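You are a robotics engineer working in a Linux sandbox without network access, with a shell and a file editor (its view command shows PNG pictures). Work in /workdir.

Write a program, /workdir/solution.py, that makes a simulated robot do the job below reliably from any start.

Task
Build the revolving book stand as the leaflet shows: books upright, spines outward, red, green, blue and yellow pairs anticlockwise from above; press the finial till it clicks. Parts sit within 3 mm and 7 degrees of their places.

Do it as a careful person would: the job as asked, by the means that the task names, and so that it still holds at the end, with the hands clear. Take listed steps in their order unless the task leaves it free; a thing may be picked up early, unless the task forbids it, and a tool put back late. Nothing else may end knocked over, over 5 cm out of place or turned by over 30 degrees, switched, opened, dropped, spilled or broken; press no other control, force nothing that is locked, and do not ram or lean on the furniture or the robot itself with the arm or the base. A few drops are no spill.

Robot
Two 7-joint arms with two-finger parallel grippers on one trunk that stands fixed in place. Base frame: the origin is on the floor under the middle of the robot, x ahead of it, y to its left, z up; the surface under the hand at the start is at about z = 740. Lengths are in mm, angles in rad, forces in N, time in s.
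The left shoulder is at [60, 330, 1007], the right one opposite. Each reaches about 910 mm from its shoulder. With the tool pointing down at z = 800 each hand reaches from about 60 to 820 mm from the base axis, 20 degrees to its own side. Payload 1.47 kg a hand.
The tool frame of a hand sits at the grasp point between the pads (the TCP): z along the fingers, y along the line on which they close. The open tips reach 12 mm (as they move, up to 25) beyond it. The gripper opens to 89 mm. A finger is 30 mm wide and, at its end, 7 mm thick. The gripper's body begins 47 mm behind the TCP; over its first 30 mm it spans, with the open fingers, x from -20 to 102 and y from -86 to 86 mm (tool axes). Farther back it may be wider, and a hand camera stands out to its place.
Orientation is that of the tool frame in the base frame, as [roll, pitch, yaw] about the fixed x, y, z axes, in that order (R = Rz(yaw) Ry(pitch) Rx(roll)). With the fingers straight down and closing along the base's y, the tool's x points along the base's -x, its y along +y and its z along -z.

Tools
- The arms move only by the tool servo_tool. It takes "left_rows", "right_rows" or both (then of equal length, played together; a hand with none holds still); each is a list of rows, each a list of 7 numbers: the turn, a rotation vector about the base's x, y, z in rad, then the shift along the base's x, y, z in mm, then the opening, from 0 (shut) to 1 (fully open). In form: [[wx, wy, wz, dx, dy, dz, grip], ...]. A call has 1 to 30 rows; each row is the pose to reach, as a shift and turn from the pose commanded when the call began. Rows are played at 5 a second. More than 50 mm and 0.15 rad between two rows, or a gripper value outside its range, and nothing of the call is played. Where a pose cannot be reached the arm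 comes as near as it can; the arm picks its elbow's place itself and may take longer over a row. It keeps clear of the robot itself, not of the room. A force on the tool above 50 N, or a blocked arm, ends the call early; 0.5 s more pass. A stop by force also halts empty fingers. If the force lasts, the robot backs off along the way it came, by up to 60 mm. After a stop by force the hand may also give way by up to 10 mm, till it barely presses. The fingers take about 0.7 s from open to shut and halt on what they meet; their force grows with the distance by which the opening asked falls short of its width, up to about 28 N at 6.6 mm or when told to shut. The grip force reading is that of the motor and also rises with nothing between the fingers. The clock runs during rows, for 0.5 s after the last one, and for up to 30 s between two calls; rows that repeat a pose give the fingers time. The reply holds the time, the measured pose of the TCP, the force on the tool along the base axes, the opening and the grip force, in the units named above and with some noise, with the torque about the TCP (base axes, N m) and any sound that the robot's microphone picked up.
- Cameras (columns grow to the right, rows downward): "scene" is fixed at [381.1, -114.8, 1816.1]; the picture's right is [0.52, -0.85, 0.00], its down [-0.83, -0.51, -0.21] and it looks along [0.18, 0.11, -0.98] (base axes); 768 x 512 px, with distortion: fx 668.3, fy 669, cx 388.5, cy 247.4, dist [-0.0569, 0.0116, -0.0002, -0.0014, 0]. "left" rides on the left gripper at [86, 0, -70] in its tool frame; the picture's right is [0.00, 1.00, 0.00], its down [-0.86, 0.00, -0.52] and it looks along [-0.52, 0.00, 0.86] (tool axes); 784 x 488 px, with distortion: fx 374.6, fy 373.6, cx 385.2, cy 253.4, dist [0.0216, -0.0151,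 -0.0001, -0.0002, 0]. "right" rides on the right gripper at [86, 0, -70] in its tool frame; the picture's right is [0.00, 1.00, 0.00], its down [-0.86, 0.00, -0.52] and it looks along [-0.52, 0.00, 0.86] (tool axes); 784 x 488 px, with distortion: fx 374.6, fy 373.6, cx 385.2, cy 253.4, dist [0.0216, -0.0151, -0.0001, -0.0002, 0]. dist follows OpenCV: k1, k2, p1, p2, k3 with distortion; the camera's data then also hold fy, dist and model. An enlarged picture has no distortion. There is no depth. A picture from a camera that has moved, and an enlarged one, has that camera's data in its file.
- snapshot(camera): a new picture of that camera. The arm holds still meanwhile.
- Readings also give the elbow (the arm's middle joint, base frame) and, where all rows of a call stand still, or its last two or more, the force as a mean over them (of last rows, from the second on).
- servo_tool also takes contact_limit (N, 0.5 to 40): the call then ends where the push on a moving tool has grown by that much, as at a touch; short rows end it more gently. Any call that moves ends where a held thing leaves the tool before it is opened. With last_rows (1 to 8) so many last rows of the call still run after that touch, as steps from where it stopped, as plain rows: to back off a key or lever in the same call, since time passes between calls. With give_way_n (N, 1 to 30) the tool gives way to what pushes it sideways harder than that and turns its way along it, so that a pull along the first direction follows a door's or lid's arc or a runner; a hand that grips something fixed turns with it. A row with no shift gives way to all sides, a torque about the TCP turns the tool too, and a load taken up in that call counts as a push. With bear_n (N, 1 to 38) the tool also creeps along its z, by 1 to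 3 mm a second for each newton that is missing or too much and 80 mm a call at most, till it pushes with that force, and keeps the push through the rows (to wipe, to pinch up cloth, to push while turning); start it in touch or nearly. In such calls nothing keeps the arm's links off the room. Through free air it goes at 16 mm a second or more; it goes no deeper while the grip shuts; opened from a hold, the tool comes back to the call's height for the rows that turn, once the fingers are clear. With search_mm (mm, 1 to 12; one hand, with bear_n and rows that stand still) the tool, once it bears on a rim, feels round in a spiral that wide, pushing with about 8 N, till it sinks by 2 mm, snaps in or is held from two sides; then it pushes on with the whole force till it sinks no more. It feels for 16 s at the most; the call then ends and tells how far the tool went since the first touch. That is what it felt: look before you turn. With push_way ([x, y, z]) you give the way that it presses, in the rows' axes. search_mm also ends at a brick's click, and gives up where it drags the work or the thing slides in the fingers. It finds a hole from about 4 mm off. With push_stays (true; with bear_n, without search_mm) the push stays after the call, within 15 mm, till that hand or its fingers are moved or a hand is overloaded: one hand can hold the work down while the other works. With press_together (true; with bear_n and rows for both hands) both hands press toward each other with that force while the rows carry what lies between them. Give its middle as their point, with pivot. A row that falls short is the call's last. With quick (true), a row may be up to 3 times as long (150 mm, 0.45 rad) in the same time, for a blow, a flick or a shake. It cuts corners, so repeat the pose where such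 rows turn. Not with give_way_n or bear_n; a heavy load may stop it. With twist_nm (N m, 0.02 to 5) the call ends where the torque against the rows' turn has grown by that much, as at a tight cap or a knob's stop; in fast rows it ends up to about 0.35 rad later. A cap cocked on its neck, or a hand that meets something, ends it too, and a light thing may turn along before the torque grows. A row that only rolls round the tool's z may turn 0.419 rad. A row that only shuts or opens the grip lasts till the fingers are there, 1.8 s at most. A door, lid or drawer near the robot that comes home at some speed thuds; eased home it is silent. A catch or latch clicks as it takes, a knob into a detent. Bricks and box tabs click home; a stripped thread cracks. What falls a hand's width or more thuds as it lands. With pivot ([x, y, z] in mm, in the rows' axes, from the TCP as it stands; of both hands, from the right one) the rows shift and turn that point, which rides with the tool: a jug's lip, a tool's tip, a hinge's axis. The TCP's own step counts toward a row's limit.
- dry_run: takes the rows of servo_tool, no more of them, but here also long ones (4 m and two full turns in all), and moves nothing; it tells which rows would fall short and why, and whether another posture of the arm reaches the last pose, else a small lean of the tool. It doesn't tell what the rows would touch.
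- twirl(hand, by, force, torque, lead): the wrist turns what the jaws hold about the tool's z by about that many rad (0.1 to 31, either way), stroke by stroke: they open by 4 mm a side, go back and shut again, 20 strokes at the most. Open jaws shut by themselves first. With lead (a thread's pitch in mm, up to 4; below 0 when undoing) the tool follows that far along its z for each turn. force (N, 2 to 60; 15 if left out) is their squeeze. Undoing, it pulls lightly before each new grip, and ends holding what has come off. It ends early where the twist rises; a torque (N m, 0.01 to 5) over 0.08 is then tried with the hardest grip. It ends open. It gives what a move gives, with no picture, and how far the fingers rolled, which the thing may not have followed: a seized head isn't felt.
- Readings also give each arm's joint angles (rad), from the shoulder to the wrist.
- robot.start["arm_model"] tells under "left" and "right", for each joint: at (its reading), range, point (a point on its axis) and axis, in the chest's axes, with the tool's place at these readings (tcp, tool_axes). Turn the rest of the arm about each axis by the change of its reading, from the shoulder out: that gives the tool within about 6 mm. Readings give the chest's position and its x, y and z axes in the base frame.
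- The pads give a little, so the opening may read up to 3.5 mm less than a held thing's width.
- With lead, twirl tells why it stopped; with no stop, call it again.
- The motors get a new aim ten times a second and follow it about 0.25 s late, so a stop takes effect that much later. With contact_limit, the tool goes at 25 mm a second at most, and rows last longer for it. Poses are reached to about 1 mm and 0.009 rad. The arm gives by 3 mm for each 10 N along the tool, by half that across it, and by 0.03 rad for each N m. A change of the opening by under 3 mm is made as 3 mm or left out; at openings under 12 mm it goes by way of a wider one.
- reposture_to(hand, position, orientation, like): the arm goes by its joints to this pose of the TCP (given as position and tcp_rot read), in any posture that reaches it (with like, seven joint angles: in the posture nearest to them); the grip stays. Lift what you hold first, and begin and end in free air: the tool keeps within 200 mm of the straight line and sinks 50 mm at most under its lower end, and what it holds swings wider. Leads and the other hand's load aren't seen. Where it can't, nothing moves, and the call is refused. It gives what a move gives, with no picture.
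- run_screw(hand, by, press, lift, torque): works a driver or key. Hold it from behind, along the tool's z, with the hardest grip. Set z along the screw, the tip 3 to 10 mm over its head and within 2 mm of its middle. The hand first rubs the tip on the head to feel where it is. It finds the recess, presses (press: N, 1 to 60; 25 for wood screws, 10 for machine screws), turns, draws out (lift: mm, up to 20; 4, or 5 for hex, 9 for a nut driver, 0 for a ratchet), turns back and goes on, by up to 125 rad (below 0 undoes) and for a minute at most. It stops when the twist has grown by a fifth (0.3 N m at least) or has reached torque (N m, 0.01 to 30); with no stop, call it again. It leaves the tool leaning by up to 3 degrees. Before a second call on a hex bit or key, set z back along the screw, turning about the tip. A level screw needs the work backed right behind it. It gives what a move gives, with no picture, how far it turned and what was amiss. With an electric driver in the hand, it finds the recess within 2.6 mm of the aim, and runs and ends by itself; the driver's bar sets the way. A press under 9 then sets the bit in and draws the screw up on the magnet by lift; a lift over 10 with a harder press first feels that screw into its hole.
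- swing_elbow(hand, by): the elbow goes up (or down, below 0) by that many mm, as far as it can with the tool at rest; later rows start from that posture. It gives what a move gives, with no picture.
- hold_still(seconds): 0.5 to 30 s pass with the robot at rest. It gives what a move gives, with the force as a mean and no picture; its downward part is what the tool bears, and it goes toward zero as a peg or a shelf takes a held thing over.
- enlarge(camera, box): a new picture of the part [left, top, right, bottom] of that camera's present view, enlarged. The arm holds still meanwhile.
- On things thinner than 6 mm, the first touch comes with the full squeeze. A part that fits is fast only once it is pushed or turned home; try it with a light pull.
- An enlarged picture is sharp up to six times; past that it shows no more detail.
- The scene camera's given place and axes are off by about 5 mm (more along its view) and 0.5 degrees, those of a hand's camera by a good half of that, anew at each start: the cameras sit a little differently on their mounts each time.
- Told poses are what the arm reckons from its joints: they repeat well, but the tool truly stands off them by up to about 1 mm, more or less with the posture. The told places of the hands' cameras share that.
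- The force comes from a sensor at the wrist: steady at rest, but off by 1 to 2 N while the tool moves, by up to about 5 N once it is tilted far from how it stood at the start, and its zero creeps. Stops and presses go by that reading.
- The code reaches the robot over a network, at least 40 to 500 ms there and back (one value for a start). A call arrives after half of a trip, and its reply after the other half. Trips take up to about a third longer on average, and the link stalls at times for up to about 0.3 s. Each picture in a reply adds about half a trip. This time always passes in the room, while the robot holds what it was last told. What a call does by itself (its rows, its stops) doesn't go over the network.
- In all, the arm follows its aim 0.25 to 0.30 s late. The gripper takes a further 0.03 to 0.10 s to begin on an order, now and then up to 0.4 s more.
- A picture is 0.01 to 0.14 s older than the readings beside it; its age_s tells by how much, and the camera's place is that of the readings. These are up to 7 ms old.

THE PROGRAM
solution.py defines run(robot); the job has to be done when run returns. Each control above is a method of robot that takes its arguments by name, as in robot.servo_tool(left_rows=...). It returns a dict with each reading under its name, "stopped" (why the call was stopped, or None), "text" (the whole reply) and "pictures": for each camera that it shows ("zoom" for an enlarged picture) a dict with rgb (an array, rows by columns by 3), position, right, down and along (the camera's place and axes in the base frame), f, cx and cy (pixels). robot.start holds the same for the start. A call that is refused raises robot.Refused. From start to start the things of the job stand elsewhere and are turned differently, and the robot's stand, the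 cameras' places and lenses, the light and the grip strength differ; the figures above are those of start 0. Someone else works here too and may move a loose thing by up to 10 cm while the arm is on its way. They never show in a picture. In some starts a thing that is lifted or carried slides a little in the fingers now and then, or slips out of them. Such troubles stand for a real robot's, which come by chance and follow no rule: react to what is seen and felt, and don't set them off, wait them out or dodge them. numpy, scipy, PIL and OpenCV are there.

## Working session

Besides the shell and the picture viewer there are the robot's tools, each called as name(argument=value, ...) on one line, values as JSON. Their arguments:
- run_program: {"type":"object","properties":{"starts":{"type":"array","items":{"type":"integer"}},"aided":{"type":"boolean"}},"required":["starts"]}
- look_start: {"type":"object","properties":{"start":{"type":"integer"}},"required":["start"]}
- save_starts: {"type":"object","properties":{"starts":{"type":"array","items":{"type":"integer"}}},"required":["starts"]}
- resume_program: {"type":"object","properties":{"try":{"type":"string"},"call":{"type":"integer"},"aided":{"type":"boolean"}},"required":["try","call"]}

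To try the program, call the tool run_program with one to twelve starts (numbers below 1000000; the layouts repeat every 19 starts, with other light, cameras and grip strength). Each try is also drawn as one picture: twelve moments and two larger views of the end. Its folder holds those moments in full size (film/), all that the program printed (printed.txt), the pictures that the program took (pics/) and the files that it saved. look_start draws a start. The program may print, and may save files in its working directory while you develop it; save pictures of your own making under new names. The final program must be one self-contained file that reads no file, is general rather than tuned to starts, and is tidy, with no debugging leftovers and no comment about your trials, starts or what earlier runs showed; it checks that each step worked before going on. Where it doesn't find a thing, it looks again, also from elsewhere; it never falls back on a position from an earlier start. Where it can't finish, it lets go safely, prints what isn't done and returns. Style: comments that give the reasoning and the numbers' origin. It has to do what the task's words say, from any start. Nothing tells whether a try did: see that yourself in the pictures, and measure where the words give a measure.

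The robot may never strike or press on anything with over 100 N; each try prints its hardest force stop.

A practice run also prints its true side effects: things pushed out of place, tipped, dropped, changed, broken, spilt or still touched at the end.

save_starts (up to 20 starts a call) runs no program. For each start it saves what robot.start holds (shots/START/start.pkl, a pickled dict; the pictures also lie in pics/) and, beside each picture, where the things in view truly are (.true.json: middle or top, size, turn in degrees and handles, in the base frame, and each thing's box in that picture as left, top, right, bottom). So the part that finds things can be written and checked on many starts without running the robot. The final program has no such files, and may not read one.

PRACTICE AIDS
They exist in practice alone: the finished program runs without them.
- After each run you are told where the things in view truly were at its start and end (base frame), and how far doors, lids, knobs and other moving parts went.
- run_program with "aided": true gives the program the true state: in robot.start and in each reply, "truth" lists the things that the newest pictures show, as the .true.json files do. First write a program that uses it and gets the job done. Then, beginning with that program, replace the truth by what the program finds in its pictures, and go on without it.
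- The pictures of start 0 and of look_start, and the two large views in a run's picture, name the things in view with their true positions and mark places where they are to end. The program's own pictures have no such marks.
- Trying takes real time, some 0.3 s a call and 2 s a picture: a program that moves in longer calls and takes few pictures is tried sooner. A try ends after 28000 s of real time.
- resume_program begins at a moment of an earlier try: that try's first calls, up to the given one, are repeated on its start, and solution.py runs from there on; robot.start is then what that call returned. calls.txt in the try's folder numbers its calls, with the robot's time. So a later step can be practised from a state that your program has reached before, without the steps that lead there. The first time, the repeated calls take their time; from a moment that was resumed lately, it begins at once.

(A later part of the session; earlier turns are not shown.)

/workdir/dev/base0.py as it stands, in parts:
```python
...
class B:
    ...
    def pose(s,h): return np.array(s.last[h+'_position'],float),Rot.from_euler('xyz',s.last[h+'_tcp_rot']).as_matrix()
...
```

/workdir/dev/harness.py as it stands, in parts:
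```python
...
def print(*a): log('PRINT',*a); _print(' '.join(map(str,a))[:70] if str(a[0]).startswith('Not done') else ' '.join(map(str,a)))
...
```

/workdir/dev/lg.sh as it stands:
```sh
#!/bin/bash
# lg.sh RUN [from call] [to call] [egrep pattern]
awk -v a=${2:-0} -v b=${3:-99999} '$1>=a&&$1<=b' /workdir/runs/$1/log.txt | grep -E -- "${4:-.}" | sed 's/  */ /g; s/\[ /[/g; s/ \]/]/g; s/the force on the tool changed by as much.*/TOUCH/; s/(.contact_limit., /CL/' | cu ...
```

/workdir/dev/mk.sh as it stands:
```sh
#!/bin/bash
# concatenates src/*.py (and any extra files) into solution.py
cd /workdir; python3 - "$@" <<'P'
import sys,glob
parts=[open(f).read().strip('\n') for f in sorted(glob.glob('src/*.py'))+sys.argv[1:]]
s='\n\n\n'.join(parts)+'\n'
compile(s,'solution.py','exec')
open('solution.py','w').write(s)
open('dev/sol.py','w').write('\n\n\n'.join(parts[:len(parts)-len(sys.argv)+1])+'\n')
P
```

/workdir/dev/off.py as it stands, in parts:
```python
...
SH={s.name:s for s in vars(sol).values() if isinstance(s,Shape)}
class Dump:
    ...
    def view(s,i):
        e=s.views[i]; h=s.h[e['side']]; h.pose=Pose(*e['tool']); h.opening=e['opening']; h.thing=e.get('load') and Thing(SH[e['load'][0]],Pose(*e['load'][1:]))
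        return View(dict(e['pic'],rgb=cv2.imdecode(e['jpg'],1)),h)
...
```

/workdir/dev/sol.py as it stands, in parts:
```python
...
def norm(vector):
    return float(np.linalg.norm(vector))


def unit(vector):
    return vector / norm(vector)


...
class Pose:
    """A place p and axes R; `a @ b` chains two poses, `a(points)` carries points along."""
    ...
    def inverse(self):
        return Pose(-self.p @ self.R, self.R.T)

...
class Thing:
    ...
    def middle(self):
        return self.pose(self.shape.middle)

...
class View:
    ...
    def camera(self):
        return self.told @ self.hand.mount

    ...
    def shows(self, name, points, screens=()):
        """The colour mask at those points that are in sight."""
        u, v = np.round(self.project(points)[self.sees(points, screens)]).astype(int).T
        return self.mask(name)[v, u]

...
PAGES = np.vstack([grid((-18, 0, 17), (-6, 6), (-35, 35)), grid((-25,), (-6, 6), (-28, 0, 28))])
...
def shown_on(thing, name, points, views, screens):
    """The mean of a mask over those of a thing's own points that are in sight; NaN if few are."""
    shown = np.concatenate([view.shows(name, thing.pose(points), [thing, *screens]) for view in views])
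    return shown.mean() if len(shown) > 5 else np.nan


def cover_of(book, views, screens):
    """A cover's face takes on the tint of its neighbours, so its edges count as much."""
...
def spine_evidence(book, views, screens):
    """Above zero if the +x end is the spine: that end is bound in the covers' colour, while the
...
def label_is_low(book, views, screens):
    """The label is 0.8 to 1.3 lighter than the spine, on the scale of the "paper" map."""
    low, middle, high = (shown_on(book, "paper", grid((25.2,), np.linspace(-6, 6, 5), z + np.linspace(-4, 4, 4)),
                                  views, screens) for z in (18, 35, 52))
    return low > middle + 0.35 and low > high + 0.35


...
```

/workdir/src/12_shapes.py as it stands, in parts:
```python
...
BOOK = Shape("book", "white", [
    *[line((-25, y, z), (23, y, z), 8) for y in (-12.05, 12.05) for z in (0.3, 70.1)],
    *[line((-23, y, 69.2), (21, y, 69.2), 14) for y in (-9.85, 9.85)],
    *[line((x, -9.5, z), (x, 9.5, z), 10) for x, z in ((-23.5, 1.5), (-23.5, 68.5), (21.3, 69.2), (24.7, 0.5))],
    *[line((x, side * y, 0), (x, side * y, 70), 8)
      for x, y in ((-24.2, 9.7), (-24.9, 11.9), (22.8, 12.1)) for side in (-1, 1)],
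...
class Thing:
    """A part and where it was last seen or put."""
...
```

```bash
cd /workdir && cat src/20_hand.py src/25_grasp.py
```

```text
# ---------------------------------------------------------------------------------------------
# One arm with its gripper and camera.
# ---------------------------------------------------------------------------------------------

# Fingertips and loads cross the table at this height, which clears the finished stand.
CROSSING = SPINDLE_TOP + 25


class Hand:
    """One arm, moved by whole poses in the base frame."""

    def __init__(self, robot, side):
        self.robot, self.side, self.sign = robot, side, 1 if side == "left" else -1
        self.mount = Pose()             # how the camera truly sits, in its told axes
        self.balance = np.ones(3)
        self.thing = self.held = None   # the load, and its pose in the tool frame
        self.grasp = self.trace = None  # how it was taken, and where its edges showed just then
        self.asked_opening = FULL_OPENING
        self.clicked = False
        self.read(robot.start)
        self.aim = self.pose            # rows count from the commanded pose, so it is tracked here
        self.wide = View(robot.start["pictures"][side], self)
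        self.from_camera = self.wide.told.inverse() @ self.pose

    def read(self, reply):
        def value(name):
            return reply[f"{self.side}_{name}"]
        self.reply = reply
        self.note(Pose(value("position"), Rotation.from_euler("xyz", value("tcp_rot")).as_matrix()))
        self.force, self.twist = np.array(value("ft_force"), float), value("moment")[2]
        self.opening = float(value("opening"))
        self.joints = np.array(value("joint angles"), float)
        self.clicked |= any(sound in str(reply.get("heard")) for sound in ("snap", "click"))

    def note(self, pose):
        self.pose = pose
        if self.thing:
            self.thing.pose = pose @ self.held

    def look(self, points=None):
        """A new view. The arm still settles by some 0.3 mm after a move, which the camera's place tells."""
        picture = self.picture(points)
        camera = camera_pose(picture)
        self.from_camera = self.from_camera.toward(camera.inverse() @ self.pose, 0.1)
        self.note(camera @ self.from_camera)
        return View(picture, self)

    def picture(self, points):
        """Enlarged round the given points, if there are any."""
        if points is not None:
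            pixels = self.wide.project((self.wide.tool @ self.pose.inverse())(points))
            size = np.array(self.wide.size, float)
            low, high = np.clip(pixels.min(0) - 25, 0, size), np.clip(pixels.max(0) + 25, 0, size)
            half = size / 2 * max(((high - low) / size).max(), 1 / 6)
            if half[0] < 0.45 * size[0]:
                middle = np.clip((low + high) / 2, half, size - half)
                box = np.r_[middle - half, middle + half].tolist()
                return self.robot.enlarge(camera=self.side, box=box)["pictures"]["zoom"]
        return self.robot.snapshot(camera=self.side)["pictures"][self.side]

    def bearing(self, point):
        d = point - SHOULDER[self.side]
        return np.arctan2(d[1], d[0])

    def beside(self, tool, by):
        """The pose shifted along its closing line, to the side nearer the shoulder."""
        return tool.shifted(tool.R[:, 1] * np.copysign(by, tool.R[:, 1] @ (SHOULDER[self.side] - tool.p)))

    def spare_reach(self, tool):
        """By the arm's model the wrist lies 247 mm behind the TCP and 76 mm toward the shoulder,
        and at most 649 mm from it."""
        along, way = tool.R[:, 2], tool.p - 247 * tool.R[:, 2] - SHOULDER[self.side]
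        return 649 - np.hypot(way @ along, norm(np.cross(way, along)) - 76)

    def within_reach(self, tool):
        for _ in range(3):
            tool = tool.shifted(turn_z(self.bearing(tool.p))[:, 0] * min(self.spare_reach(tool) - 6, 0))
        return tool

    def wrist(self, tool=None):
        """The last joint's angle, anticlockwise from above, now or foreseen for a pose. It is zero
        with the camera facing away from the forearm and ends at 3.05 rad either way."""
        now = self.joints[6] * self.sign
        if tool is None:
            return now
        return wrap(now + tool.yaw - self.aim.yaw - self.bearing(tool.p) + self.bearing(self.aim.p))

    def strain(self, tool):
        """How awkward a pose is. The wrist bends with ease only to point the tool away from the arm."""
        ahead, aside, _ = tool.R[:, 2] @ turn_z(self.bearing(tool.p))
        return abs(self.wrist(tool)) + 3 * abs(aside) + 6 * max(-ahead, 0)

    def room(self, points, tool, opening):
        """The least margin of a pose, up to 15 mm: to these points, the table, and the arm's limits."""
        own = tool.inverse()(points)
        near = np.vstack([points[((own > (-68, -101, -315)) & (own < (125, 101, 40))).all(1)], np.zeros(3)])
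        return min(15, clearance(near, tool, opening), lowest(tool, BODY_BOXES) - TRAY,
                   self.spare_reach(tool) - 4, 50 * (2.95 - abs(self.wrist(tool))))

    def play(self, poses, **options):
        """Plays poses as rows; True if a touch or a force stopped them."""
        while poses:
            # 20 rows keep a call's turn under half a revolution, where rotation vectors wrap.
            part, poses, start = poses[:20], poses[20:], self.aim
            rows = np.array([np.r_[turn_vector(q.R @ start.R.T).round(3), (q.p - start.p).round(1),
                                   self.asked_opening / FULL_OPENING] for q in part])
            self.read(self.robot.servo_tool(**{f"{self.side}_rows": rows.tolist()}, **options))
            by, shift, stopped = rows[-1, :3], rows[-1, 3:6], self.reply["stopped"] or ""
            if self.thing and (self.opening < self.grasp.width / 2 or "left the tool" in stopped):
                thing, self.thing, self.aim = self.thing, None, self.pose
                raise Trouble(f"the {thing} slipped out of the fingers")
            if stopped and "contact_limit" not in options:
                self.aim = self.pose
            else:
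                # After a touch the commanded pose lies on the line, as far along as the tool got.
                share = (self.pose.p - start.p) @ shift / (shift @ shift + 1e-9) if stopped else 1
                self.aim = Pose(start.p + share * shift, turn(np.clip(share, 0, 1) * by) @ start.R)
            if stopped:
                return True
        return False

    def leg(self, start, stop, speed, via=()):
        """A way in steps of one row, turning in the sense that keeps the wrist off its end."""
        by = self.wrist(stop) - self.wrist(start) + self.bearing(stop.p) - self.bearing(start.p)
        lean = turn_vector(turn_z(-by) @ stop.R @ start.R.T)
        corners = np.vstack([start.p, *via, stop.p])
        run = np.r_[0, np.linalg.norm(np.diff(corners, axis=0), axis=1).cumsum()]
        count = int(max(run[-1] / (speed / 5), np.hypot(by, norm(lean)) / 0.14)) + 1
        return [self.within_reach(Pose([np.interp(share * run[-1], run, axis) for axis in corners.T],
                                       turn_z(share * by) @ turn(share * lean) @ start.R))
                for share in np.arange(1, count + 1) / count]

    def go(self, stop, via=(), speed=220.0, opening=None):
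        """Moves through free air, by way of the points `via`. If the arm falls short it is off
        the planned way, so it feels its way over the rest."""
        if opening is not None:
            self.asked_opening = opening
        poses, force = self.leg(self.aim, stop, speed, via), self.force
        for care in ({}, {"contact_limit": 8}):
            if self.play(poses + poses[-1:], **care):
                raise Trouble(f"the {self.side} arm was stopped: {self.reply['stopped']}")
            if norm(self.pose.p - self.aim.p) < 5 and self.pose.angle_to(self.aim) < 0.04:
                # Readings scatter round the commanded pose, so leaning on them keeps the reckoning true.
                self.aim = self.aim.toward(self.pose, 0.15)
                return
            self.aim = self.pose
            if norm(self.force) > norm(force) + 8:
                raise Trouble(f"the {self.side} arm met something")
            self.ease()
            poses = self.leg(self.aim, stop, speed / 2)
        raise OutOfReach(f"the {self.side} arm fell short of its aim")

    def feel(self, tool, speed, limit):
        """Moves until the push has grown by `limit`; True if it did."""
        return self.play(self.leg(self.aim, tool, speed), contact_limit=limit)

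    def set_opening(self, opening):
        self.asked_opening = min(opening, FULL_OPENING)
        self.play([self.aim])

    def lifted(self, tool, level=CROSSING):
        """The pose raised till fingers, camera and load are above a level."""
        low = lowest(tool, finger_boxes(18) + BODY_BOXES)
        if self.thing:
            low = min(low, self.thing.at(tool @ self.held).bottom)
        return tool.shifted(UP * max(level - low, 0))

    def rise(self, level=CROSSING):
        if self.lifted(self.aim, level).p[2] > self.aim.p[2] + 1:
            self.go(self.lifted(self.aim, level))

    def travel(self, tool, opening=None):
        """Up, across and down."""
        self.rise()
        if abs(self.joints[4]) > 2.4 or (abs(self.joints[2]) > PI / 2 and not self.thing):
            # Forearm or upper arm has turned over. That can be undone with the hand near the shoulder.
            near = tool_pose(SHOULDER[self.side] + 300 * turn_z(self.bearing(self.aim.p))[:, 0], heading_of(self.aim))
            near = self.lifted(near, CROSSING + 50)
            self.play(self.leg(self.aim, near, 200))
            self.raise_elbow()
            self.straighten(near)
        self.ease()
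        self.go(self.lifted(tool), opening=opening)
        self.ease()
        if tool.p[2] < self.aim.p[2] - 1:
            self.go(tool)

    def ease(self):
        """The elbow creeps sideways, most of all in tilted work, till some joint meets its end.
        The roll of the upper arm and of the forearm, zero with the elbow upright, tell of that."""
        upper, fore = abs(self.joints[[2, 4]])
        if (upper > 0.6 or fore > 0.3) and upper < PI / 2:
            self.raise_elbow()

    def raise_elbow(self):
        with suppress(self.robot.Refused):
            self.read(self.robot.swing_elbow(hand=self.side, by=150))

    def straighten(self, tool):
        """Goes by the joints to a pose, with the elbow upright over the arm."""
        bearing = self.bearing(tool.p)
        like = [-self.sign * bearing, 0.0, 0.0, 2.0, 0.0, 1.0, self.sign * wrap(heading_of(tool) - bearing)]
        try:
            self.read(self.robot.reposture_to(
                hand=self.side, position=tool.p.tolist(), like=[float(a) for a in like],
                orientation=Rotation.from_matrix(tool.R).as_euler("xyz").tolist()))
            self.aim = self.pose if self.reply["stopped"] else tool
        except self.robot.Refused:
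            self.go(tool)

    def hold(self, pose):
        """Notes that the load is now at this pose."""
        self.thing.pose, self.held = pose, self.pose.inverse() @ pose

    def slid(self, by):
        """Where the load would be after sliding by about so many mm. It sinks, and if it hangs to
        one side it swings down too; friction holds it as if at 19 mm from the pads' middle."""
        down = -self.pose.R[2] * (1, 0, 1)
        swing = np.cross(self.held(self.thing.shape.middle) - PADS, down) * (0, 1, 0) / 19 ** 2
        return nudged(self.pose, np.r_[down, swing] * by / (1 + 50 * norm(swing)), PADS) @ self.held

    def holding_at(self, goal):
        """The tool's pose that puts the load at `goal`."""
        return goal @ self.held.inverse()

    def settle(self, goal, within=0.6):
        """Brings the load's underside to `goal`. The joints move in steps worth up to 1 mm, while
        the readings are good to 0.1 mm, so the aim is nudged till a step falls near enough."""
        self.go(self.holding_at(goal), speed=120)
        for _ in range(4):
            miss = at_height(goal.p - self.thing.pose.p, 0)
            if norm(miss) < within:
                break
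            self.play([self.aim.shifted(0.5 * miss)])

    def lower(self, z, limit=4.0):
        """Lowers the load till it rests, which should be at the height `z`. Stops come 0.3 s late,
        so the first and last millimetres, where a touch is likely, go slowly."""
        for stop, speed, push in ((max(self.thing.pose.p[2] - 9, z + 4), 7, limit), (z + 4, 25, 2 * limit),
                                  (z - 4, 7, limit)):
            way = self.thing.pose.p[2] - stop
            if way > 1 and self.feel(self.aim.shifted(-UP * way), speed, push):
                break

    def draw_out(self, way, idle_force, idle_twist):
        """Lifts the load in short steps. Twisted by half a degree, a part binds in its rack and would
        take the tray along, so the hand yields whenever it bears 2 N more than the part's weight."""
        start, thing = self.aim, self.thing
        for _ in range(14):
            pull, risen = self.force - idle_force, (self.aim.p - start.p) @ way
            if -pull[2] > WEIGHTS.get(thing.shape, 0.5) + 2:
                self.go(Pose(self.aim.p - min(risen, 5) * way + at_height(0.2 * pull, 0),
                             turn_z(0.004 * np.sign(self.twist - idle_twist)) @ self.aim.R))
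            elif risen < 22:
                self.go(self.aim.shifted(way * (4 + risen)), speed=60)
            else:
                return
        self.feel(start, 15, WEIGHTS.get(thing.shape, 0.5) + 12)
        self.release()
        raise Trouble(f"the {thing} is stuck")

    def release(self, opening=None):
        self.thing = None
        self.set_opening(opening or self.grasp.opening)
# ---------------------------------------------------------------------------------------------
# Ways to take hold of things.
# ---------------------------------------------------------------------------------------------

# For a standing part: its width where it is gripped, the opening on the way there, and how high
# above its underside the fingertips end.
GRIPS = {FOOT: (8, 30, 105), RING: (36, 46, 1.2), LOWER_DECK: (31, 48, 70), PARTITION: (5, 17, 63),
         POST: (13, 28, 70), BOOK: (24, 33, 52), TOP_DECK: (36, 50, 9.5), FINIAL: (22, 31, 2)}
# The ribbed fingers do not fit between book and partition. So a book is held toward its spine,
# set down too far out (its middle still 6 mm inside the deck's edge) and then pushed in.
BOOK_GRIP, BOOK_OUT = 19.5, 24.0


class Grasp(Pose):
    """A pose of the tool round a thing. `cost` marks a second choice, and `set_tilt` is the tilt
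    of the hand at which the thing can be set down again."""

    def __init__(self, tool, width, opening, cost=0.0, set_tilt=0.0):
        super().__init__(tool.p, tool.R)
        self.width, self.opening, self.cost, self.set_tilt = width, opening, cost, set_tilt


def top_grasp(thing, heading, along=0.0, higher=0.0):
    """Fingers down along a standing thing; `heading` and `along` count from its own x."""
    width, opening, tips = GRIPS[thing.shape]
    return Grasp(thing.pose @ tool_pose([along, 0, tips + higher + tip_reach(width)], heading),
                 width, opening, cost=higher)


def plain_grasps(thing):
    ways = 24 if isinstance(thing.shape, Turned) else 4 if thing.shape in (LOWER_DECK, TOP_DECK) else 2
    return [top_grasp(thing, 2 * PI * k / ways) for k in range(ways) if thing.stands]


def book_grasps(book):
    return [top_grasp(book, heading, BOOK_GRIP, higher) for heading in (0, PI) for higher in (0, 8) if book.stands]


def post_grasps(post):
    """A post cannot be stood on the table, so one that has fallen goes into its hole with the hand tilted."""
    return plain_grasps(post) if post.pose.R[2, 2] > 0.99 else any_grasps(post, [(UP, 0), (-UP, 0)])


def finial_grasps(finial):
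    """A lying finial is taken by its base with the bulb toward the camera, so that swinging the
    camera up stands it upright. Starting 0.26 rad backward keeps the palm off the top deck, and
    the fingers' edges end only 5.5 mm under the finial."""
    if abs(finial.pose.R[2, 2] + FINIAL_DROOP) > 0.15:
        return plain_grasps(finial)
    level = finial.pose @ Pose([0, 0, 7], turn([0, -PI / 2 - FINIAL_DROOP, 0]))
    return [Grasp(level @ tool_pose([0, 0, 0], 0.0, -0.26) @ Pose([3, 0, -20.5]), *GRIPS[FINIAL][:2])]


def ways_to_rest(thing):
    """Directions of a thing that may point up when it is put down, each with a cost."""
    if isinstance(thing.shape, Turned):
        lying = -np.eye(3)[0]
        return [(up, 0) for up in {RING: (UP, -UP), FINIAL: (UP, lying), POST: (lying,)}[thing.shape]]
    sideways = [(side * axis, 14) for axis in np.eye(3)[:2] for side in (1, -1)]
    return sideways + [(UP, 0), (-UP, 0 if thing.shape in SAME_UPSIDE_DOWN else 20)]


def pinch_face(shape, axis):
    """Points 1.5 mm apart, midway between the pads, where a pinch along one of its axes holds a part."""
    face = shape.middle + grid(*[[0] if k == axis else np.linspace(-size, size, int(size / 0.75) + 1)
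                                 for k, size in enumerate(shape.size / 2)])
    if isinstance(shape, Turned):
        radius = np.interp(face[:, 2], *shape.profile.T)
        face = face[(np.hypot(face[:, 0], face[:, 1]) < 2.5) & (radius > radius.max() - 0.6)]
    return face


def any_grasps(thing, rests=None):
    """Ways to pinch a thing however it lies, such that it can be put down in one of `rests`.
    Near the table the hand can tilt from 0.87 rad camera down to 1.2 rad camera up, so a pinch at one
    tilt and a release at another give the thing a quarter turn."""
    shape, grasps = thing.shape, plain_grasps(thing)
    if shape in BROAD:
        return grasps
    floor, cloud = thing.bottom + 1.2, thing.cloud
    pinches = list(enumerate(thing.pose.R.T))
    if isinstance(shape, Turned) and thing.stands:
        pinches = [(1, thing.pose.R @ turn_z(k * PI / 6)[:, 1]) for k in range(6)]
    for (axis, closing), side, tilt in itertools.product(pinches, (1, -1), (0, -0.45, 0.4, 0.75, 1.05)):
        closing, width = side * closing, shape.size[axis]
        if width > 75 or abs(closing[2]) > 0.72:
            continue
        down = unit(closing * closing[2] - UP)
        across = np.cross(closing, down)
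        R = np.c_[across, closing, down] @ turn([0, tilt, 0])
        ups = [(cost, thing.pose.R @ up) for up, cost in rests or ways_to_rest(thing)]
        ways = [(cost, np.arctan2(up @ R[:, 0], -up @ R[:, 2]), up) for cost, up in ups if abs(up @ closing) < 0.01]
        ways = [(cost + 2 * abs(then - 0.15), then, up) for cost, then, up in ways if -0.87 < then < 1.2]
        if not ways:
            continue
        cost, set_tilt, up = min(ways, key=lambda way: way[0])
        face = thing.pose(pinch_face(shape, axis))
        pads = box_corners(((-15, -width / 2 - 11, -38), (15, width / 2 + 11, 0))) @ R.T
        for along, depth in itertools.product((0, -6, 6, -12, 12, -20, 20), (7, 19, 31)):
            # The fingertips' lowest corner goes `depth` under the face's top, but not into the floor.
            tips = face.mean(0) + along * across + 15 * np.clip(2 * tilt, -1, 1) * R[:, 0]
            tips = tips + down * ((face @ down).min() + depth - ((tips + pads) @ down).max())
            tips = tips + down / down[2] * max(floor - (tips + pads)[:, 2].min(), 0)
            x, _, z = ((face - tips) @ R).T
            held = face[(abs(x) < 15) & (z < 0) & (z > -38)]
            if len(held) >= 8 and ((tips + pads) @ up).min() > (cloud @ up).min() + 0.8:
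                shaky = 25 / np.sqrt(len(held)) + 0.1 * norm(held.mean(0) - thing.middle) + 2 * abs(tilt)
                grasps.append(Grasp(Pose(tips - tip_reach(width) * R[:, 2], R), width, width + 9, cost + shaky, set_tilt))
    return grasps
```

```bash
cd /workdir && W=200 dev/lg.sh 023_start75 563 579 'fit#' | cut -c1-200 | awk 'NR<=8 || /^57[4-9]/' | head -30;  W=200 dev/lg.sh 023_start75 632 634 'fit#' | head; ls runs/023_start75/pics | sed -n '1,3p'; cat dev/ov.py | head -40; cat dev/off.py
```

```text
565 1034 fit#455 book [150] s=0.66 [538.45 -429.37 760.42] yaw -105.32 lean [-7.51 82.47] step [0.57 -1.51 -0.13] [0.06 0.51 -0.09]
565 1034 fit#456 book [150] s=0.68 [538.45 -429.38 760.47] yaw -104.22 lean [-7.5 82.48] step [-0. 0.01 -0.01] [0.06 -0.01 -0.08]
565 1034 fit#457 book [150] s=0.60 [539.02 -429.28 760.82] yaw 79.07 lean [-7.21 82.78] step [-1.44 -0.32 0.02] [-0.14 0.31 -0.11]
573 1047 fit#458 book [151, 152, 153, 154] s=0.77 [465.96 -481.07 739.95] yaw 28.82 lean [-0.31 -0.04] step [0.09 0.08 -0.14] [-0.03 -0.02 -0.09]
573 1047 fit#459 book [151, 152, 153, 154] s=0.76 [463.02 -296.14 747.71] yaw -179.22 lean [0.11 -0.11] step [0.13 -0.01 0.23] [-0.13 0.02 0.]
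573 1047 fit#460 book [151, 152, 153, 154] s=0.30 [932.71 -596.57 748.46] yaw 88.10 lean [-0.06 0.06] step [-6. -0.69 8.46] [-0.06 0.06 3.1]
573 1047 fit#461 book [151, 152, 153, 154] s=0.29 [919.47 -565.67 754.59] yaw 89.10 lean [-0.01 0.08] step [1.18 -3.37 6.59] [-0.01 0.08 4.1]
573 1047 fit#462 book [151, 152, 153, 154] s=0.32 [548.62 -137.92 774.36] yaw -87.16 lean [-0.11 -0.29] step [0.3 -1.79 -6.47] [0.02 0.07 1.62]
575 1067 fit#487 book [155] s=0.78 [537.37 -430.37 763.7] yaw -114.14 lean [-6.76 83.23] step [0.69 3.89 -0.33] [0.02 -0.53 -0.13]
575 1067 fit#488 book [155] s=0.78 [537.41 -430.38 763.8] yaw -116.59 lean [-6.83 83.16] step [0.01 0.08 -0.01] [0.03 0.07 -0.11]
575 1067 fit#489 book [155] s=0.70 [538.27 -430.39 764.19] yaw 76.23 lean [-7.49 82.51] step [-1.76 -0.4 -0.12] [-0.16 -0.73 -0.01]
579 1077 fit#490 book [156] s=0.62 [539.19 -427.78 762.34] yaw 57.18 lean [-7.26 82.72] step [1.42 1.67 2.46] [0.28 0.23 -0.04]
633 1192 fit#493 book [162] s=0.67 [542.53 -428.6 760.86] yaw 1.06 lean [-6.97 83.02] step [2.87 -1.05 0.46] [0.16 0.34 0.07]
633 1192 fit#494 book [162] s=0.64 [542.51 -428.54 760.89] yaw 9.21 lean [-6.99 83.] step [-0.02 -0.13 0.06] [0.15 -0.02 0.04]
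633 1192 fit#495 book [162] s=0.74 [540.74 -428.91 760.42] yaw 172.00 lean [-7. 83.] step [-0.37 -0.44 -0.1] [0.02 0.03 -0.03]
000_left.json
000_left.png
000_right.json
"""ov.py RUN cols size fit[:viewpos]...  (or vN for a plain view) -> dev/a.png"""
from off import *
D=Dump(sys.argv[1]); out=[];lab=[]; size=int(sys.argv[3])
for a in sys.argv[4:]:
    if a[0]=='v': v=D.view(int(a[1:])); out.append(cv2.resize(v.rgb,None,fx=size/488,fy=size/488,interpolation=cv2.INTER_AREA)); lab.append(a); continue
    f=D.fits[int(a.split(':')[0])]; vs=f['views'] if ':' not in a else [f['views'][int(a.split(':')[1])]]
    for i in vs: out.append(crop(D.view(i),SH[f['shape']],Pose(*f['pose']),size)); lab.append('%s v%d %.2f'%(a,i,f['support']))
mont(out,'/workdir/dev/a.png',int(sys.argv[2]),1,lab)
import sys,pickle,glob,time; sys.path.insert(0,'/workdir/dev')
from sol import *; from mont import mont
np.set_printoptions(precision=2,suppress=True,linewidth=170)
CAM=Pose([86,0,-70],np.array([[0,1,0],[-np.cos(.5431),0,-np.sin(.5431)],[-np.sin(.5431),0,np.cos(.5431)]]).T)
class FH:
    def __init__(s): s.mount=Pose(); s.balance=np.ones(3); s.opening=0; s.pose=Pose(); s.thing=None
def mkview(pic,h=None,opening=0):
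    h=h or FH(); h.opening=opening; v=View(pic,h); v.tool=v.told@CAM.inverse(); return v
def overlay(v,items,k=1,crop=None):
    img=cv2.resize(v.rgb,None,fx=k,fy=k,interpolation=cv2.INTER_CUBIC); U=[]
    for shape,pose in items:
        X=pose(shape.outline(pose.inverse()(v.camera.p))[:,:3]); X=X[v.sees(X)]
        for u in v.project(X):
            U.append(u); cv2.circle(img,tuple(np.round(((u+.5)*k-.5)*16).astype(int).tolist()),12,(255,0,255),-1,cv2.LINE_AA,4)
    if crop and U:
        c=((np.min(U,0)+np.max(U,0))/2*k).astype(int); x,y=np.clip(c-crop//2,0,np.array(img.shape[1::-1])-crop); img=img[y:y+crop,x:x+crop]
    return img
def score(samples,pose,views,sig=0.2):
    """mean edge strength near samples (callable eye->samples)"""
    tot=[]
    for v in views:
        class S: outline=staticmethod(samples)
        e=Edges(S,pose,v,np.zeros(6),np.zeros(3),())
        w=np.hypot(.6,sig*v.K[0,0]/norm(pose.p-v.camera.p))
        if len(e.points): tot.append((e.strengths/(1+(e.offsets/w)**2)).max(1))
    return np.concatenate(tot).mean()
import sol
SH={s.name:s for s in vars(sol).values() if isinstance(s,Shape)}
class Dump:
    def __init__(s,run):
        s.dir=glob.glob('/workdir/runs/'+(run if 'start' in run else run+'_*'))[0]
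        d=pickle.load(open(s.dir+'/dump.pkl','rb')); s.views,s.fits=d['views'],d['fits']; s.h={}; s.d=d
        for k in d['mount']: s.h[k]=FH(); s.h[k].mount=Pose(*d['mount'][k]); s.h[k].balance=d['balance'][k]; s.h[k].side=k
    def view(s,i):
        e=s.views[i]; h=s.h[e['side']]; h.pose=Pose(*e['tool']); h.opening=e['opening']; h.thing=e.get('load') and Thing(SH[e['load'][0]],Pose(*e['load'][1:]))
        return View(dict(e['pic'],rgb=cv2.imdecode(e['jpg'],1)),h)
    def args(s,k):
        f=s.fits[k]
        return dict(shape=SH[f['shape']],guess=Pose(*f['guess']),views=[s.view(i) for i in f['views']],spread=f['spread'],about=f['about'],screens=[Thing(SH[n],Pose(p,R)) for n,p,R in f['screens']])
def crop(v,shape,pose,size):
    X=pose(shape.outline(pose.inverse()(v.camera.p))[:,:3]); X=X[v.sees(X)]; U=v.project(X)
    if not len(U): return cv2.resize(v.rgb,(size,size))
    c=(U.min(0)+U.max(0))/2; k=size/((U.max(0)-U.min(0)).max()*1.15+10)
    img=cv2.warpAffine(v.rgb,np.array([[k,0,size/2-k*c[0]],[0,k,size/2-k*c[1]]]),(size,size),flags=cv2.INTER_CUBIC)
    for u in (U-c)*k+size/2: cv2.circle(img,tuple(np.round(u*16).astype(int).tolist()),12,(255,0,255),-1,cv2.LINE_AA,4)
    return img
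```

```bash
cd /workdir/dev && export OMP_NUM_THREADS=1 OPENBLAS_NUM_THREADS=1 && ./mk.sh >/dev/null; python ov.py 023_start75 3 340 v150 v155 v162 v163 v164 v165
```

```text
(no output)
```

View /workdir/dev/a.png

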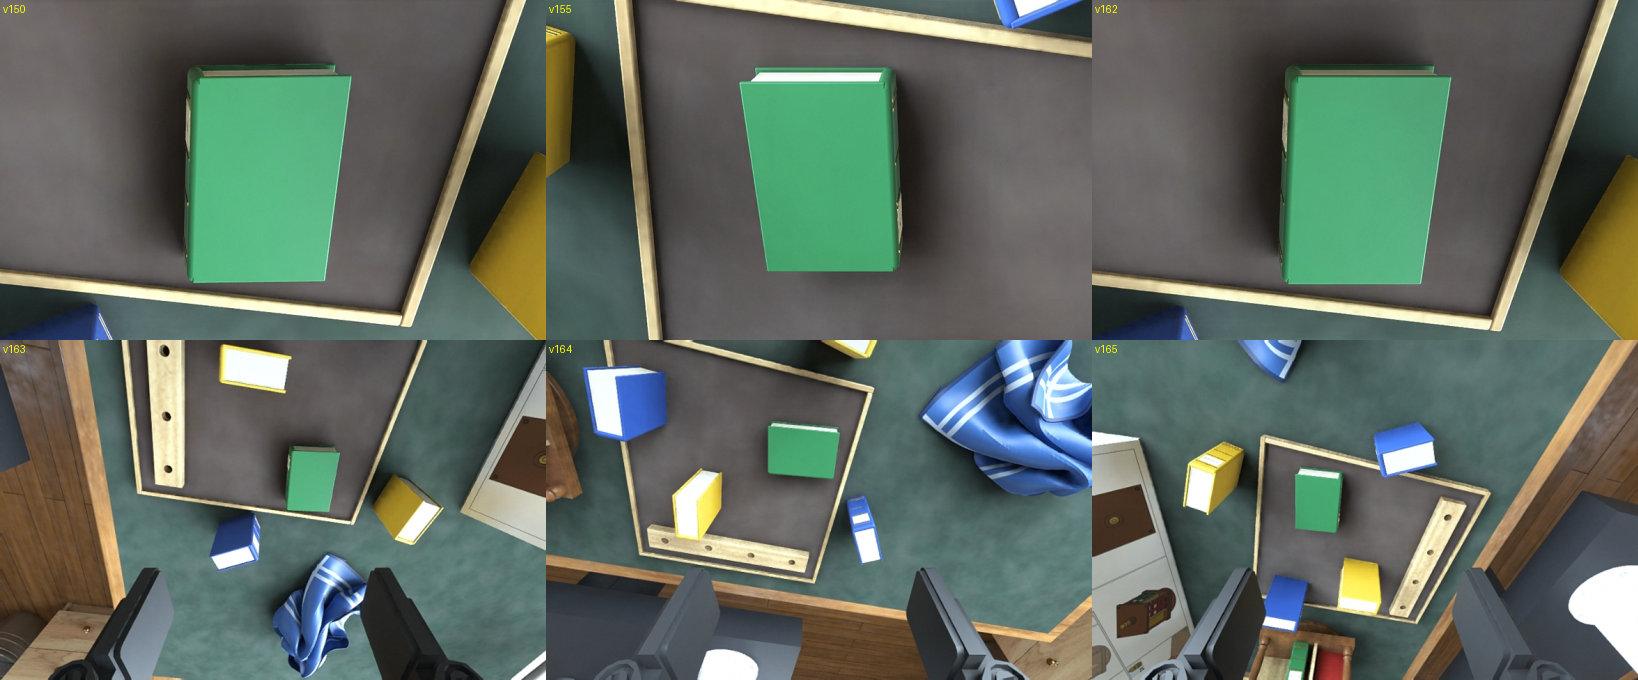

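```bash
cd /workdir && sed -n '1,140p' src/14_view.py
```

```text
# ---------------------------------------------------------------------------------------------
# Pictures, and fitting a shape's edges to them.
# ---------------------------------------------------------------------------------------------

# Ranges of hue (degrees) and saturation, and the least brightness, sampled from the kit. Pale wood
# loses its colour in glare; only its brightness then tells it from the grey tray.
COLOURS = {
    "wood": [(14, 33, 0.33, 1, 25)], "pale": [(31, 64, 0.25, 0.6, 80), (31, 64, 0.1, 0.6, 200)],
    "brass": [(33, 60, 0.55, 1, 30)], "white": [(-40, 320, 0, 0.24, 175)],
    "grey": [(-40, 320, 0, 0.12, 40), (0, 75, 0, 0.24, 40)], "felt": [(75, 195, 0.05, 0.42, 12)],
    "red": [(-30, 13, 0.36, 1, 35)], "green": [(85, 170, 0.38, 1, 25)], "blue": [(200, 255, 0.3, 1, 25)],
    "yellow": [(38, 66, 0.42, 1, 60)]}
PAIRS = ("red", "green", "blue", "yellow")
FELT_TINT = np.array([0.833, 1.0, 0.85])


def camera_pose(picture):
    u, _, v = np.linalg.svd(np.array([picture[axis] for axis in ("right", "down", "along")], float).T)
    return Pose(picture["position"], u @ v)


class View:
    """One picture of a hand camera, freed of lens distortion."""

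    def __init__(self, picture, hand):
        self.hand, self.tool = hand, hand.pose
        self.fingers = finger_boxes(hand.opening)
        self.load = [hand.thing.at(hand.thing.pose)] if hand.thing else []
        # The camera's data count from a pixel's corner, OpenCV from its middle.
        self.K = np.array([[picture["f"], 0, picture["cx"] - 0.5],
                           [0, picture.get("fy", picture["f"]), picture["cy"] - 0.5], [0, 0, 1]])
        self.rgb = np.ascontiguousarray(picture["rgb"], np.uint8)
        self.size = self.rgb.shape[1::-1]
        if picture.get("dist") is not None:
            maps = cv2.initUndistortRectifyMap(self.K, np.array(picture["dist"], float), None, self.K,
                                               self.size, cv2.CV_32FC1)
            self.rgb = cv2.remap(self.rgb, *maps, cv2.INTER_CUBIC, borderMode=cv2.BORDER_REPLICATE)
        self.smooth = cv2.GaussianBlur(self.rgb.astype(np.float32), (0, 0), 0.9)
        self.told = camera_pose(picture)
        self.masks = {}

    @property
    def camera(self):
        return self.told @ self.hand.mount

    def project(self, points):
        q = self.camera.inverse()(np.atleast_2d(points)) @ self.K.T
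        return q[:, :2] / np.maximum(q[:, 2:], 1.0)

    def sees(self, points, screens=()):
        """Which points lie in the picture, hidden neither by the fingers nor by other things."""
        pixels = self.project(points)
        seen = (pixels > 3).all(1) & (pixels < np.subtract(self.size, 4)).all(1)
        for pose, boxes in [(self.tool, self.fingers)] + [(t.pose, t.shape.boxes) for t in screens]:
            back = pose.inverse()
            seen &= ~behind_boxes(back(points), back(self.camera.p), boxes)
        return seen

    def clear_of(self, screens):
        """Where the picture shows neither the fingers nor these things."""
        mask, camera = np.ones(self.size[::-1], np.uint8), self.camera
        for pose, boxes in [(self.tool, self.fingers)] + [(t.pose, t.shape.boxes) for t in screens]:
            for low, high in boxes:
                points = pose(box_points((np.add(low, -3), np.add(high, 3)), 60))
                points = points[camera.inverse()(points)[:, 2] > 20]
                if len(points):
                    cv2.fillConvexPoly(mask, cv2.convexHull(self.project(points).astype(np.int32)), 0)
        return mask.astype(np.float32)

    def felt_balance(self):
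        """Channel gains that give the table's felt its usual tint, undoing the colour cast."""
        r, g, b = self.smooth.transpose(2, 0, 1)
        felt = np.median(self.smooth[(g > 1.06 * r) & (g > b) & (g < 1.7 * r)], axis=0)
        return np.clip(np.nan_to_num(FELT_TINT * felt[1] / felt, nan=1.0), 0.8, 1.25)

    def mask(self, name):
        if name not in self.masks:
            self.masks[name] = self.segment(name)
        return self.masks[name]

    def segment(self, name):
        """Where the picture shows a colour; "dark" is a hole or slot in wood. "paper" is no mask
        but the log of the weakest channel, in which paper outshines any cover in the same light."""
        if name == "paper":
            return np.log(self.smooth.min(2) + 10)
        if name == "dark":
            red = self.smooth[..., 0]
            around = cv2.morphologyEx(red, cv2.MORPH_CLOSE, np.ones((25, 25), np.uint8))
            return (red < 0.5 * around).astype(np.float32)
        balanced = (self.smooth * self.hand.balance).astype(np.float32)
        hue, saturation, value = cv2.split(cv2.cvtColor(balanced, cv2.COLOR_RGB2HSV))
        hue = (hue + 40) % 360 - 40
        return np.float32(np.any([(hue >= h0) & (hue <= h1) & (saturation >= s0) & (saturation <= s1)
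                                  & (value >= darkest) for h0, h1, s0, s1, darkest in COLOURS[name]], axis=0))

    def shows(self, name, points, screens=()):
        """The colour mask at those points that are in sight."""
        u, v = np.round(self.project(points)[self.sees(points, screens)]).astype(int).T
        return self.mask(name)[v, u]

    def edges_across(self, pixels, normals, reach):
        """Offsets and strengths (0 to 1) of the six clearest edges along each normal."""
        steps = np.arange(-reach - 1, reach + 1.01, 0.5)
        along = np.c_[normals[:, 1], -normals[:, 0]]
        lanes = []
        for aside in (-1.5, 0, 1.5):
            at = ((pixels + aside * along)[:, None] + steps[:, None] * normals[:, None]).astype(np.float32)
            lanes.append(cv2.remap(self.smooth, at[..., 0], at[..., 1], cv2.INTER_CUBIC,
                                   borderMode=cv2.BORDER_REPLICATE))
        mean = sum(lanes) / 3
        slope = np.linalg.norm(mean[:, 2:] - mean[:, :-2], axis=2)
        askew = np.linalg.norm(lanes[2] - lanes[0], axis=2)[:, 2:-2] / 3
        before, here, after = slope[:, :-2], slope[:, 1:-1], slope[:, 2:]
        # Grain alone gives slopes of about 2 grey levels a pixel; edges that run askew count less.
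        clear = np.maximum(here - 1.5 * askew - 1.5, 0) * (here >= before) * (here > after)
        offsets = steps[2:-2] + 0.25 * (before - after) / np.minimum(before - 2 * here + after, -1e-3)
        best = np.argsort(-clear, axis=1)[:, :6]
        clear = np.take_along_axis(clear, best, 1)
        return np.take_along_axis(offsets, best, 1) * (clear > 0), clear / (clear + 4)


class Edges:
    """A shape's outline laid over one picture, with the picture's edges near each sample."""

    def __init__(self, shape, pose, view, spread=0, about=(0, 0, 0), screens=()):
        samples = shape.outline(pose.inverse()(view.camera.p))
        screens = [*screens, *(load for load in view.load if load.shape.name != shape.name)]
        samples = samples[view.sees(pose(samples[:, :3]), screens)]
        self.view, self.points, self.directions = view, samples[:, :3], samples[:, 3:]
        self.pixels = view.project(pose(self.points))
        along = view.project(pose(self.points + 0.05 * self.directions)) - self.pixels
        self.normals = np.c_[-along[:, 1], along[:, 0]] / (np.hypot(*along.T)[:, None] + 1e-12)
        self.jacobian = np.stack([self.shift(nudged(pose, 1e-3 * axis, about)) * 1e3
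                                  for axis in np.eye(6)], axis=1)
        # An edge is good to about 0.7 pixels, and the models to about 0.2 mm.
        self.blur = np.full(len(samples), np.hypot(0.7, 0.2 * view.K[0, 0] / norm(pose.p - view.camera.p)))
        self.offsets = self.strengths = np.zeros((0, 6))
        if len(samples):
            reach = np.linalg.norm(self.jacobian * spread, axis=1).max() * 2.5 + 7 * self.blur[0]
            self.offsets, self.strengths = view.edges_across(self.pixels, self.normals, min(int(reach), 120))
```

```bash
cd /workdir/dev && export OMP_NUM_THREADS=1 OPENBLAS_NUM_THREADS=1 && cat > t_pg.py <<'E'
from off import *
D=Dump('023_start75')
for k in (456,457,488,489,494,495):
    f=D.fits[k]; vs=[D.view(i) for i in f['views']]; b=Thing(BOOK,Pose(*f['pose']),'green')
    print(k,f['support'],'x',b.pose.R[:,0],'z',b.pose.R[:,2],'pages',shown_on(b,'green',PAGES+BOOK.middle,vs,[]),'spine',spine_evidence(b,vs,[]),'low',label_is_low(b,vs,[]))
for i in (163,164,165,166):
    vs=[D.view(i)]; print(i,shown_on(b,'green',PAGES+BOOK.middle,vs,[]), vs[0].shows('green',b.pose(PAGES+BOOK.middle),[b]))
E
python t_pg.py; grep -n "BOOK" ../src/12_shapes.py | head -20; python ov.py 023_start75 3 400 456 488 494 457 489 495
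```

```text
456 0.6788321167883211 x [-0.99 -0.13  0.02] z [-0.13  0.99  0.01] pages 0.6666667 spine 0.22280817 low False
457 0.5984848484848485 x [ 0.99  0.13 -0.02] z [-0.13  0.99  0.01] pages 0.5 spine -0.22067365 low False
488 0.7787610619469026 x [-0.99 -0.12  0.01] z [-0.12  0.99  0.01] pages 0.44444445 spine -0.5833333 low False
489 0.6991150442477876 x [ 0.99  0.13 -0.01] z [-0.13  0.99  0.  ] pages 0.16666667 spine 0.4 low False
494 0.6363636363636364 x [ 0.99  0.12 -0.  ] z [-0.12  0.99  0.01] pages 0.75 spine -0.4390244 low False
495 0.7445255474452555 x [-0.99 -0.12 -0.  ] z [-0.12  0.99  0.  ] pages 0.6666667 spine 0.22280817 low False
163 0.11111111 [0. 0. 0. 0. 0. 0. 0. 0. 1.]
164 0.5 [1. 1. 1. 1. 1. 1. 0. 0. 0. 0. 0. 0.]
165 0.33333334 [0. 0. 0. 0. 0. 0. 1. 1. 1.]
166 0.22222222 [0. 0. 0. 0. 0. 1. 0. 0. 1.]
137:BOOK = Shape("book", "white", [
147:BOOK_REVERSED = upright([-2.2, 0, 0], PI)    # turned end for end about the middle of its pages
```

View /workdir/dev/a.png

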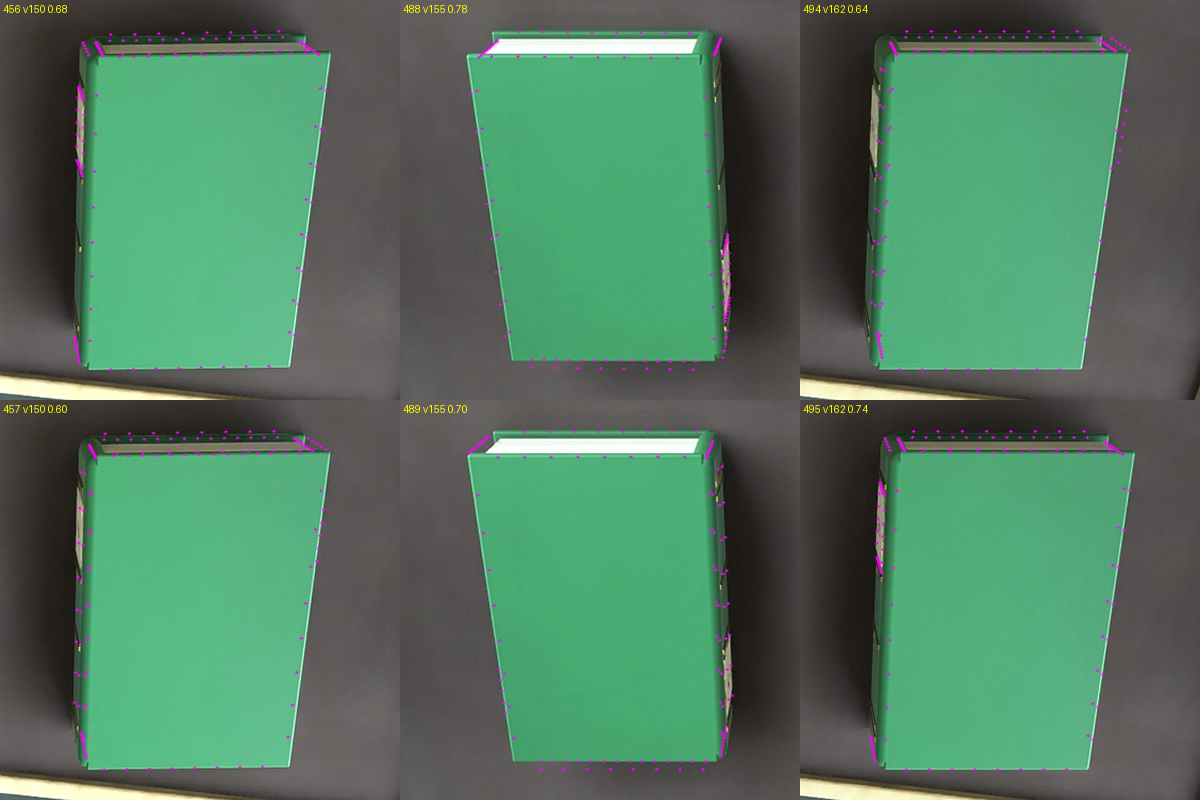

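```bash
cd /workdir/dev && export OMP_NUM_THREADS=1 OPENBLAS_NUM_THREADS=1 && cat > t_pg.py <<'E'
from off import *
def squarely(book,name,points,views,screens,least):
    off=(points-BOOK.middle)/BOOK.size
    normals=np.sign(off)*(abs(off)==abs(off).max(1,keepdims=True))
    shown=np.concatenate([view.shows(name,book.pose(points[normals@unit(book.pose.inverse()(view.camera.p)-BOOK.middle)>least]),[book,*screens]) for view in views])
    return shown.mean() if len(shown)>5 else np.nan
out=[];lab=[];n=0
for run in sorted(glob.glob('/workdir/runs/02[0-3]_start*')):
    try: D=Dump(run.split('/')[-1])
    except Exception as e: continue
    cache={}; seen=[]
    for k,f in enumerate(D.fits):
        if f['shape']!='book' or f['support']<0.42: continue
        b=Thing(BOOK,Pose(*f['pose']))
        if b.pose.R[2,2]>0.98: continue
        if any(D.views[i].get('load') for i in f['views']): continue
        key=(tuple(f['views']),b.middle)
        if any(a==key[0] and norm(m-b.middle)<25 for a,m in seen): continue
        seen.append(key)
        if len(cache)>12: cache={}
        for i in f['views']:
            if i not in cache: cache[i]=D.view(i)
        vs=[cache[i] for i in f['views']]
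        scr=[Thing(SH[n_],Pose(p,R)) for n_,p,R in f['screens']]
        c=cover_of(b,vs,scr)
        if not c: continue
        r=[squarely(b,c,PAGES+BOOK.middle,vs,scr,l) for l in (-1,0.35,0.5,0.6)]
        if r[0]>0.2: print(run[-11:],k,len(vs),c,'%.2f'%f['support'],b.middle.round(),np.array(r),flush=True)
        n+=1
print(n)
E
timeout 560 python t_pg.py | head -90
```

```text
020_start47 665 4 blue 0.56 [ 628. -547.  774.] [0.67  nan  nan  nan]
020_start47 675 4 blue 0.61 [ 601. -488.  804.] [0.75 0.67 0.67 0.67]
020_start48 483 4 blue 0.49 [ 553. -590.  793.] [0.5 nan nan nan]
020_start48 486 4 blue 0.43 [ 563. -624.  772.] [ 1. nan nan nan]
022_start70 535 4 blue 0.70 [ 641. -176.  766.] [0.54 0.   0.    nan]
022_start70 565 4 blue 0.50 [ 703. -621.  762.] [0.62 0.62 0.62 0.62]
022_start70 580 4 blue 0.50 [ 706. -561.  808.] [0.67 0.67 0.67 0.67]
022_start70 584 4 blue 0.45 [ 693. -566.  778.] [0.79  nan  nan  nan]
022_start70 592 4 blue 0.46 [ 677. -607.  803.] [0.83 0.83 0.78 0.78]
022_start70 669 4 blue 0.46 [ 720. -576.  776.] [0.67  nan  nan  nan]
022_start70 687 4 blue 0.44 [ 692. -562.  807.] [0.75 1.   1.   1.  ]
022_start70 699 4 blue 0.57 [ 706. -510.  816.] [0.57  nan  nan  nan]
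022_start70 762 4 blue 0.48 [ 715. -554.  792.] [0.67 0.67 0.67 0.67]
022_start70 768 4 blue 0.45 [ 692. -628.  779.] [0.33  nan  nan  nan]
023_start75 394 4 green 0.67 [ 534. -395.  760.] [0.31 0.    nan  nan]
023_start75 455 1 green 0.66 [ 534. -395.  761.] [0.67  nan  nan  nan]
023_start75 463 4 green 0.61 [ 534. -395.  760.] [0.33 0.    nan  nan]
023_start75 487 1 green 0.78 [ 533. -396.  764.] [0.44  nan  nan  nan]
023_start75 490 1 green 0.62 [ 535. -393.  763.] [0.67 0.5  0.5   nan]
023_start75 493 1 green 0.67 [ 538. -394.  761.] [0.75  nan  nan  nan]
023_start75 502 4 green 0.58 [ 537. -394.  762.] [0.29 0.28 0.83  nan]
023_start75 538 4 green 0.67 [ 537. -394.  762.] [0.38 0.46  nan  nan]
023_start75 593 4 green 0.64 [ 537. -394.  762.] [0.47 0.5   nan  nan]
023_start75 613 4 green 0.71 [ 537. -394.  763.] [0.41 1.    nan  nan]
023_start75 637 4 green 0.88 [ 537. -393.  761.] [0.33 0.   0.   0.  ]
023_start75 656 4 green 0.53 [ 538. -361.  803.] [0.38 0.5  0.5  0.5 ]
023_start75 660 4 green 0.43 [ 519. -293.  879.] [0.5  0.67 0.67 0.67]
023_start75 690 4 green 0.63 [ 537. -394.  763.] [0.31 0.5   nan  nan]
023_start75 711 4 green 0.66 [ 537. -394.  762.] [0.43 0.08  nan  nan]
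023_start75 748 4 green 0.75 [ 537. -394.  762.] [0.41 0.61  nan  nan]
023_start75 802 4 green 0.87 [ 536. -394.  760.] [0.3 0.  0.  0. ]
023_start75 825 4 green 0.51 [ 527. -312.  828.] [0.25  nan  nan  nan]
023_start75 845 4 green 0.71 [ 538. -395.  760.] [0.3 0.  0.  0. ]
023_start75 879 4 green 0.67 [ 537. -394.  763.] [0.27 0.    nan  nan]
023_start75 925 4 green 0.86 [ 536. -392.  763.] [0.42 0.   0.   0.  ]
023_start75 933 4 green 0.66 [ 534. -375.  782.] [0.5 1.  1.  1. ]
023_start75 974 4 green 0.66 [ 537. -394.  762.] [0.4  0.38  nan  nan]
023_start75 998 4 green 0.69 [ 537. -394.  762.] [0.5  0.28  nan  nan]
023_start75 1041 4 green 0.58 [ 537. -394.  762.] [0.38 0.42 0.83  nan]
023_start75 1067 4 green 0.65 [ 537. -394.  763.] [0.35 0.83  nan  nan]
023_start75 1096 4 green 0.89 [ 537. -393.  761.] [0.33 0.   0.   0.  ]
023_start75 1118 4 green 0.61 [ 514. -304.  870.] [0.5  0.67 0.67 0.67]
023_start75 1148 4 green 0.64 [ 537. -394.  763.] [0.47 0.5   nan  nan]
023_start75 1174 4 green 0.67 [ 537. -394.  762.] [0.27 0.    nan  nan]
023_start75 1260 4 green 0.64 [ 537. -394.  762.] [0.36 0.22 0.67  nan]
023_start75 1298 1 green 0.62 [ 536. -394.  762.] [0.67  nan  nan  nan]
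023_start81 688 4 red 0.55 [ 436. -146.  832.] [0.21 0.05 0.05 0.07]
105
```

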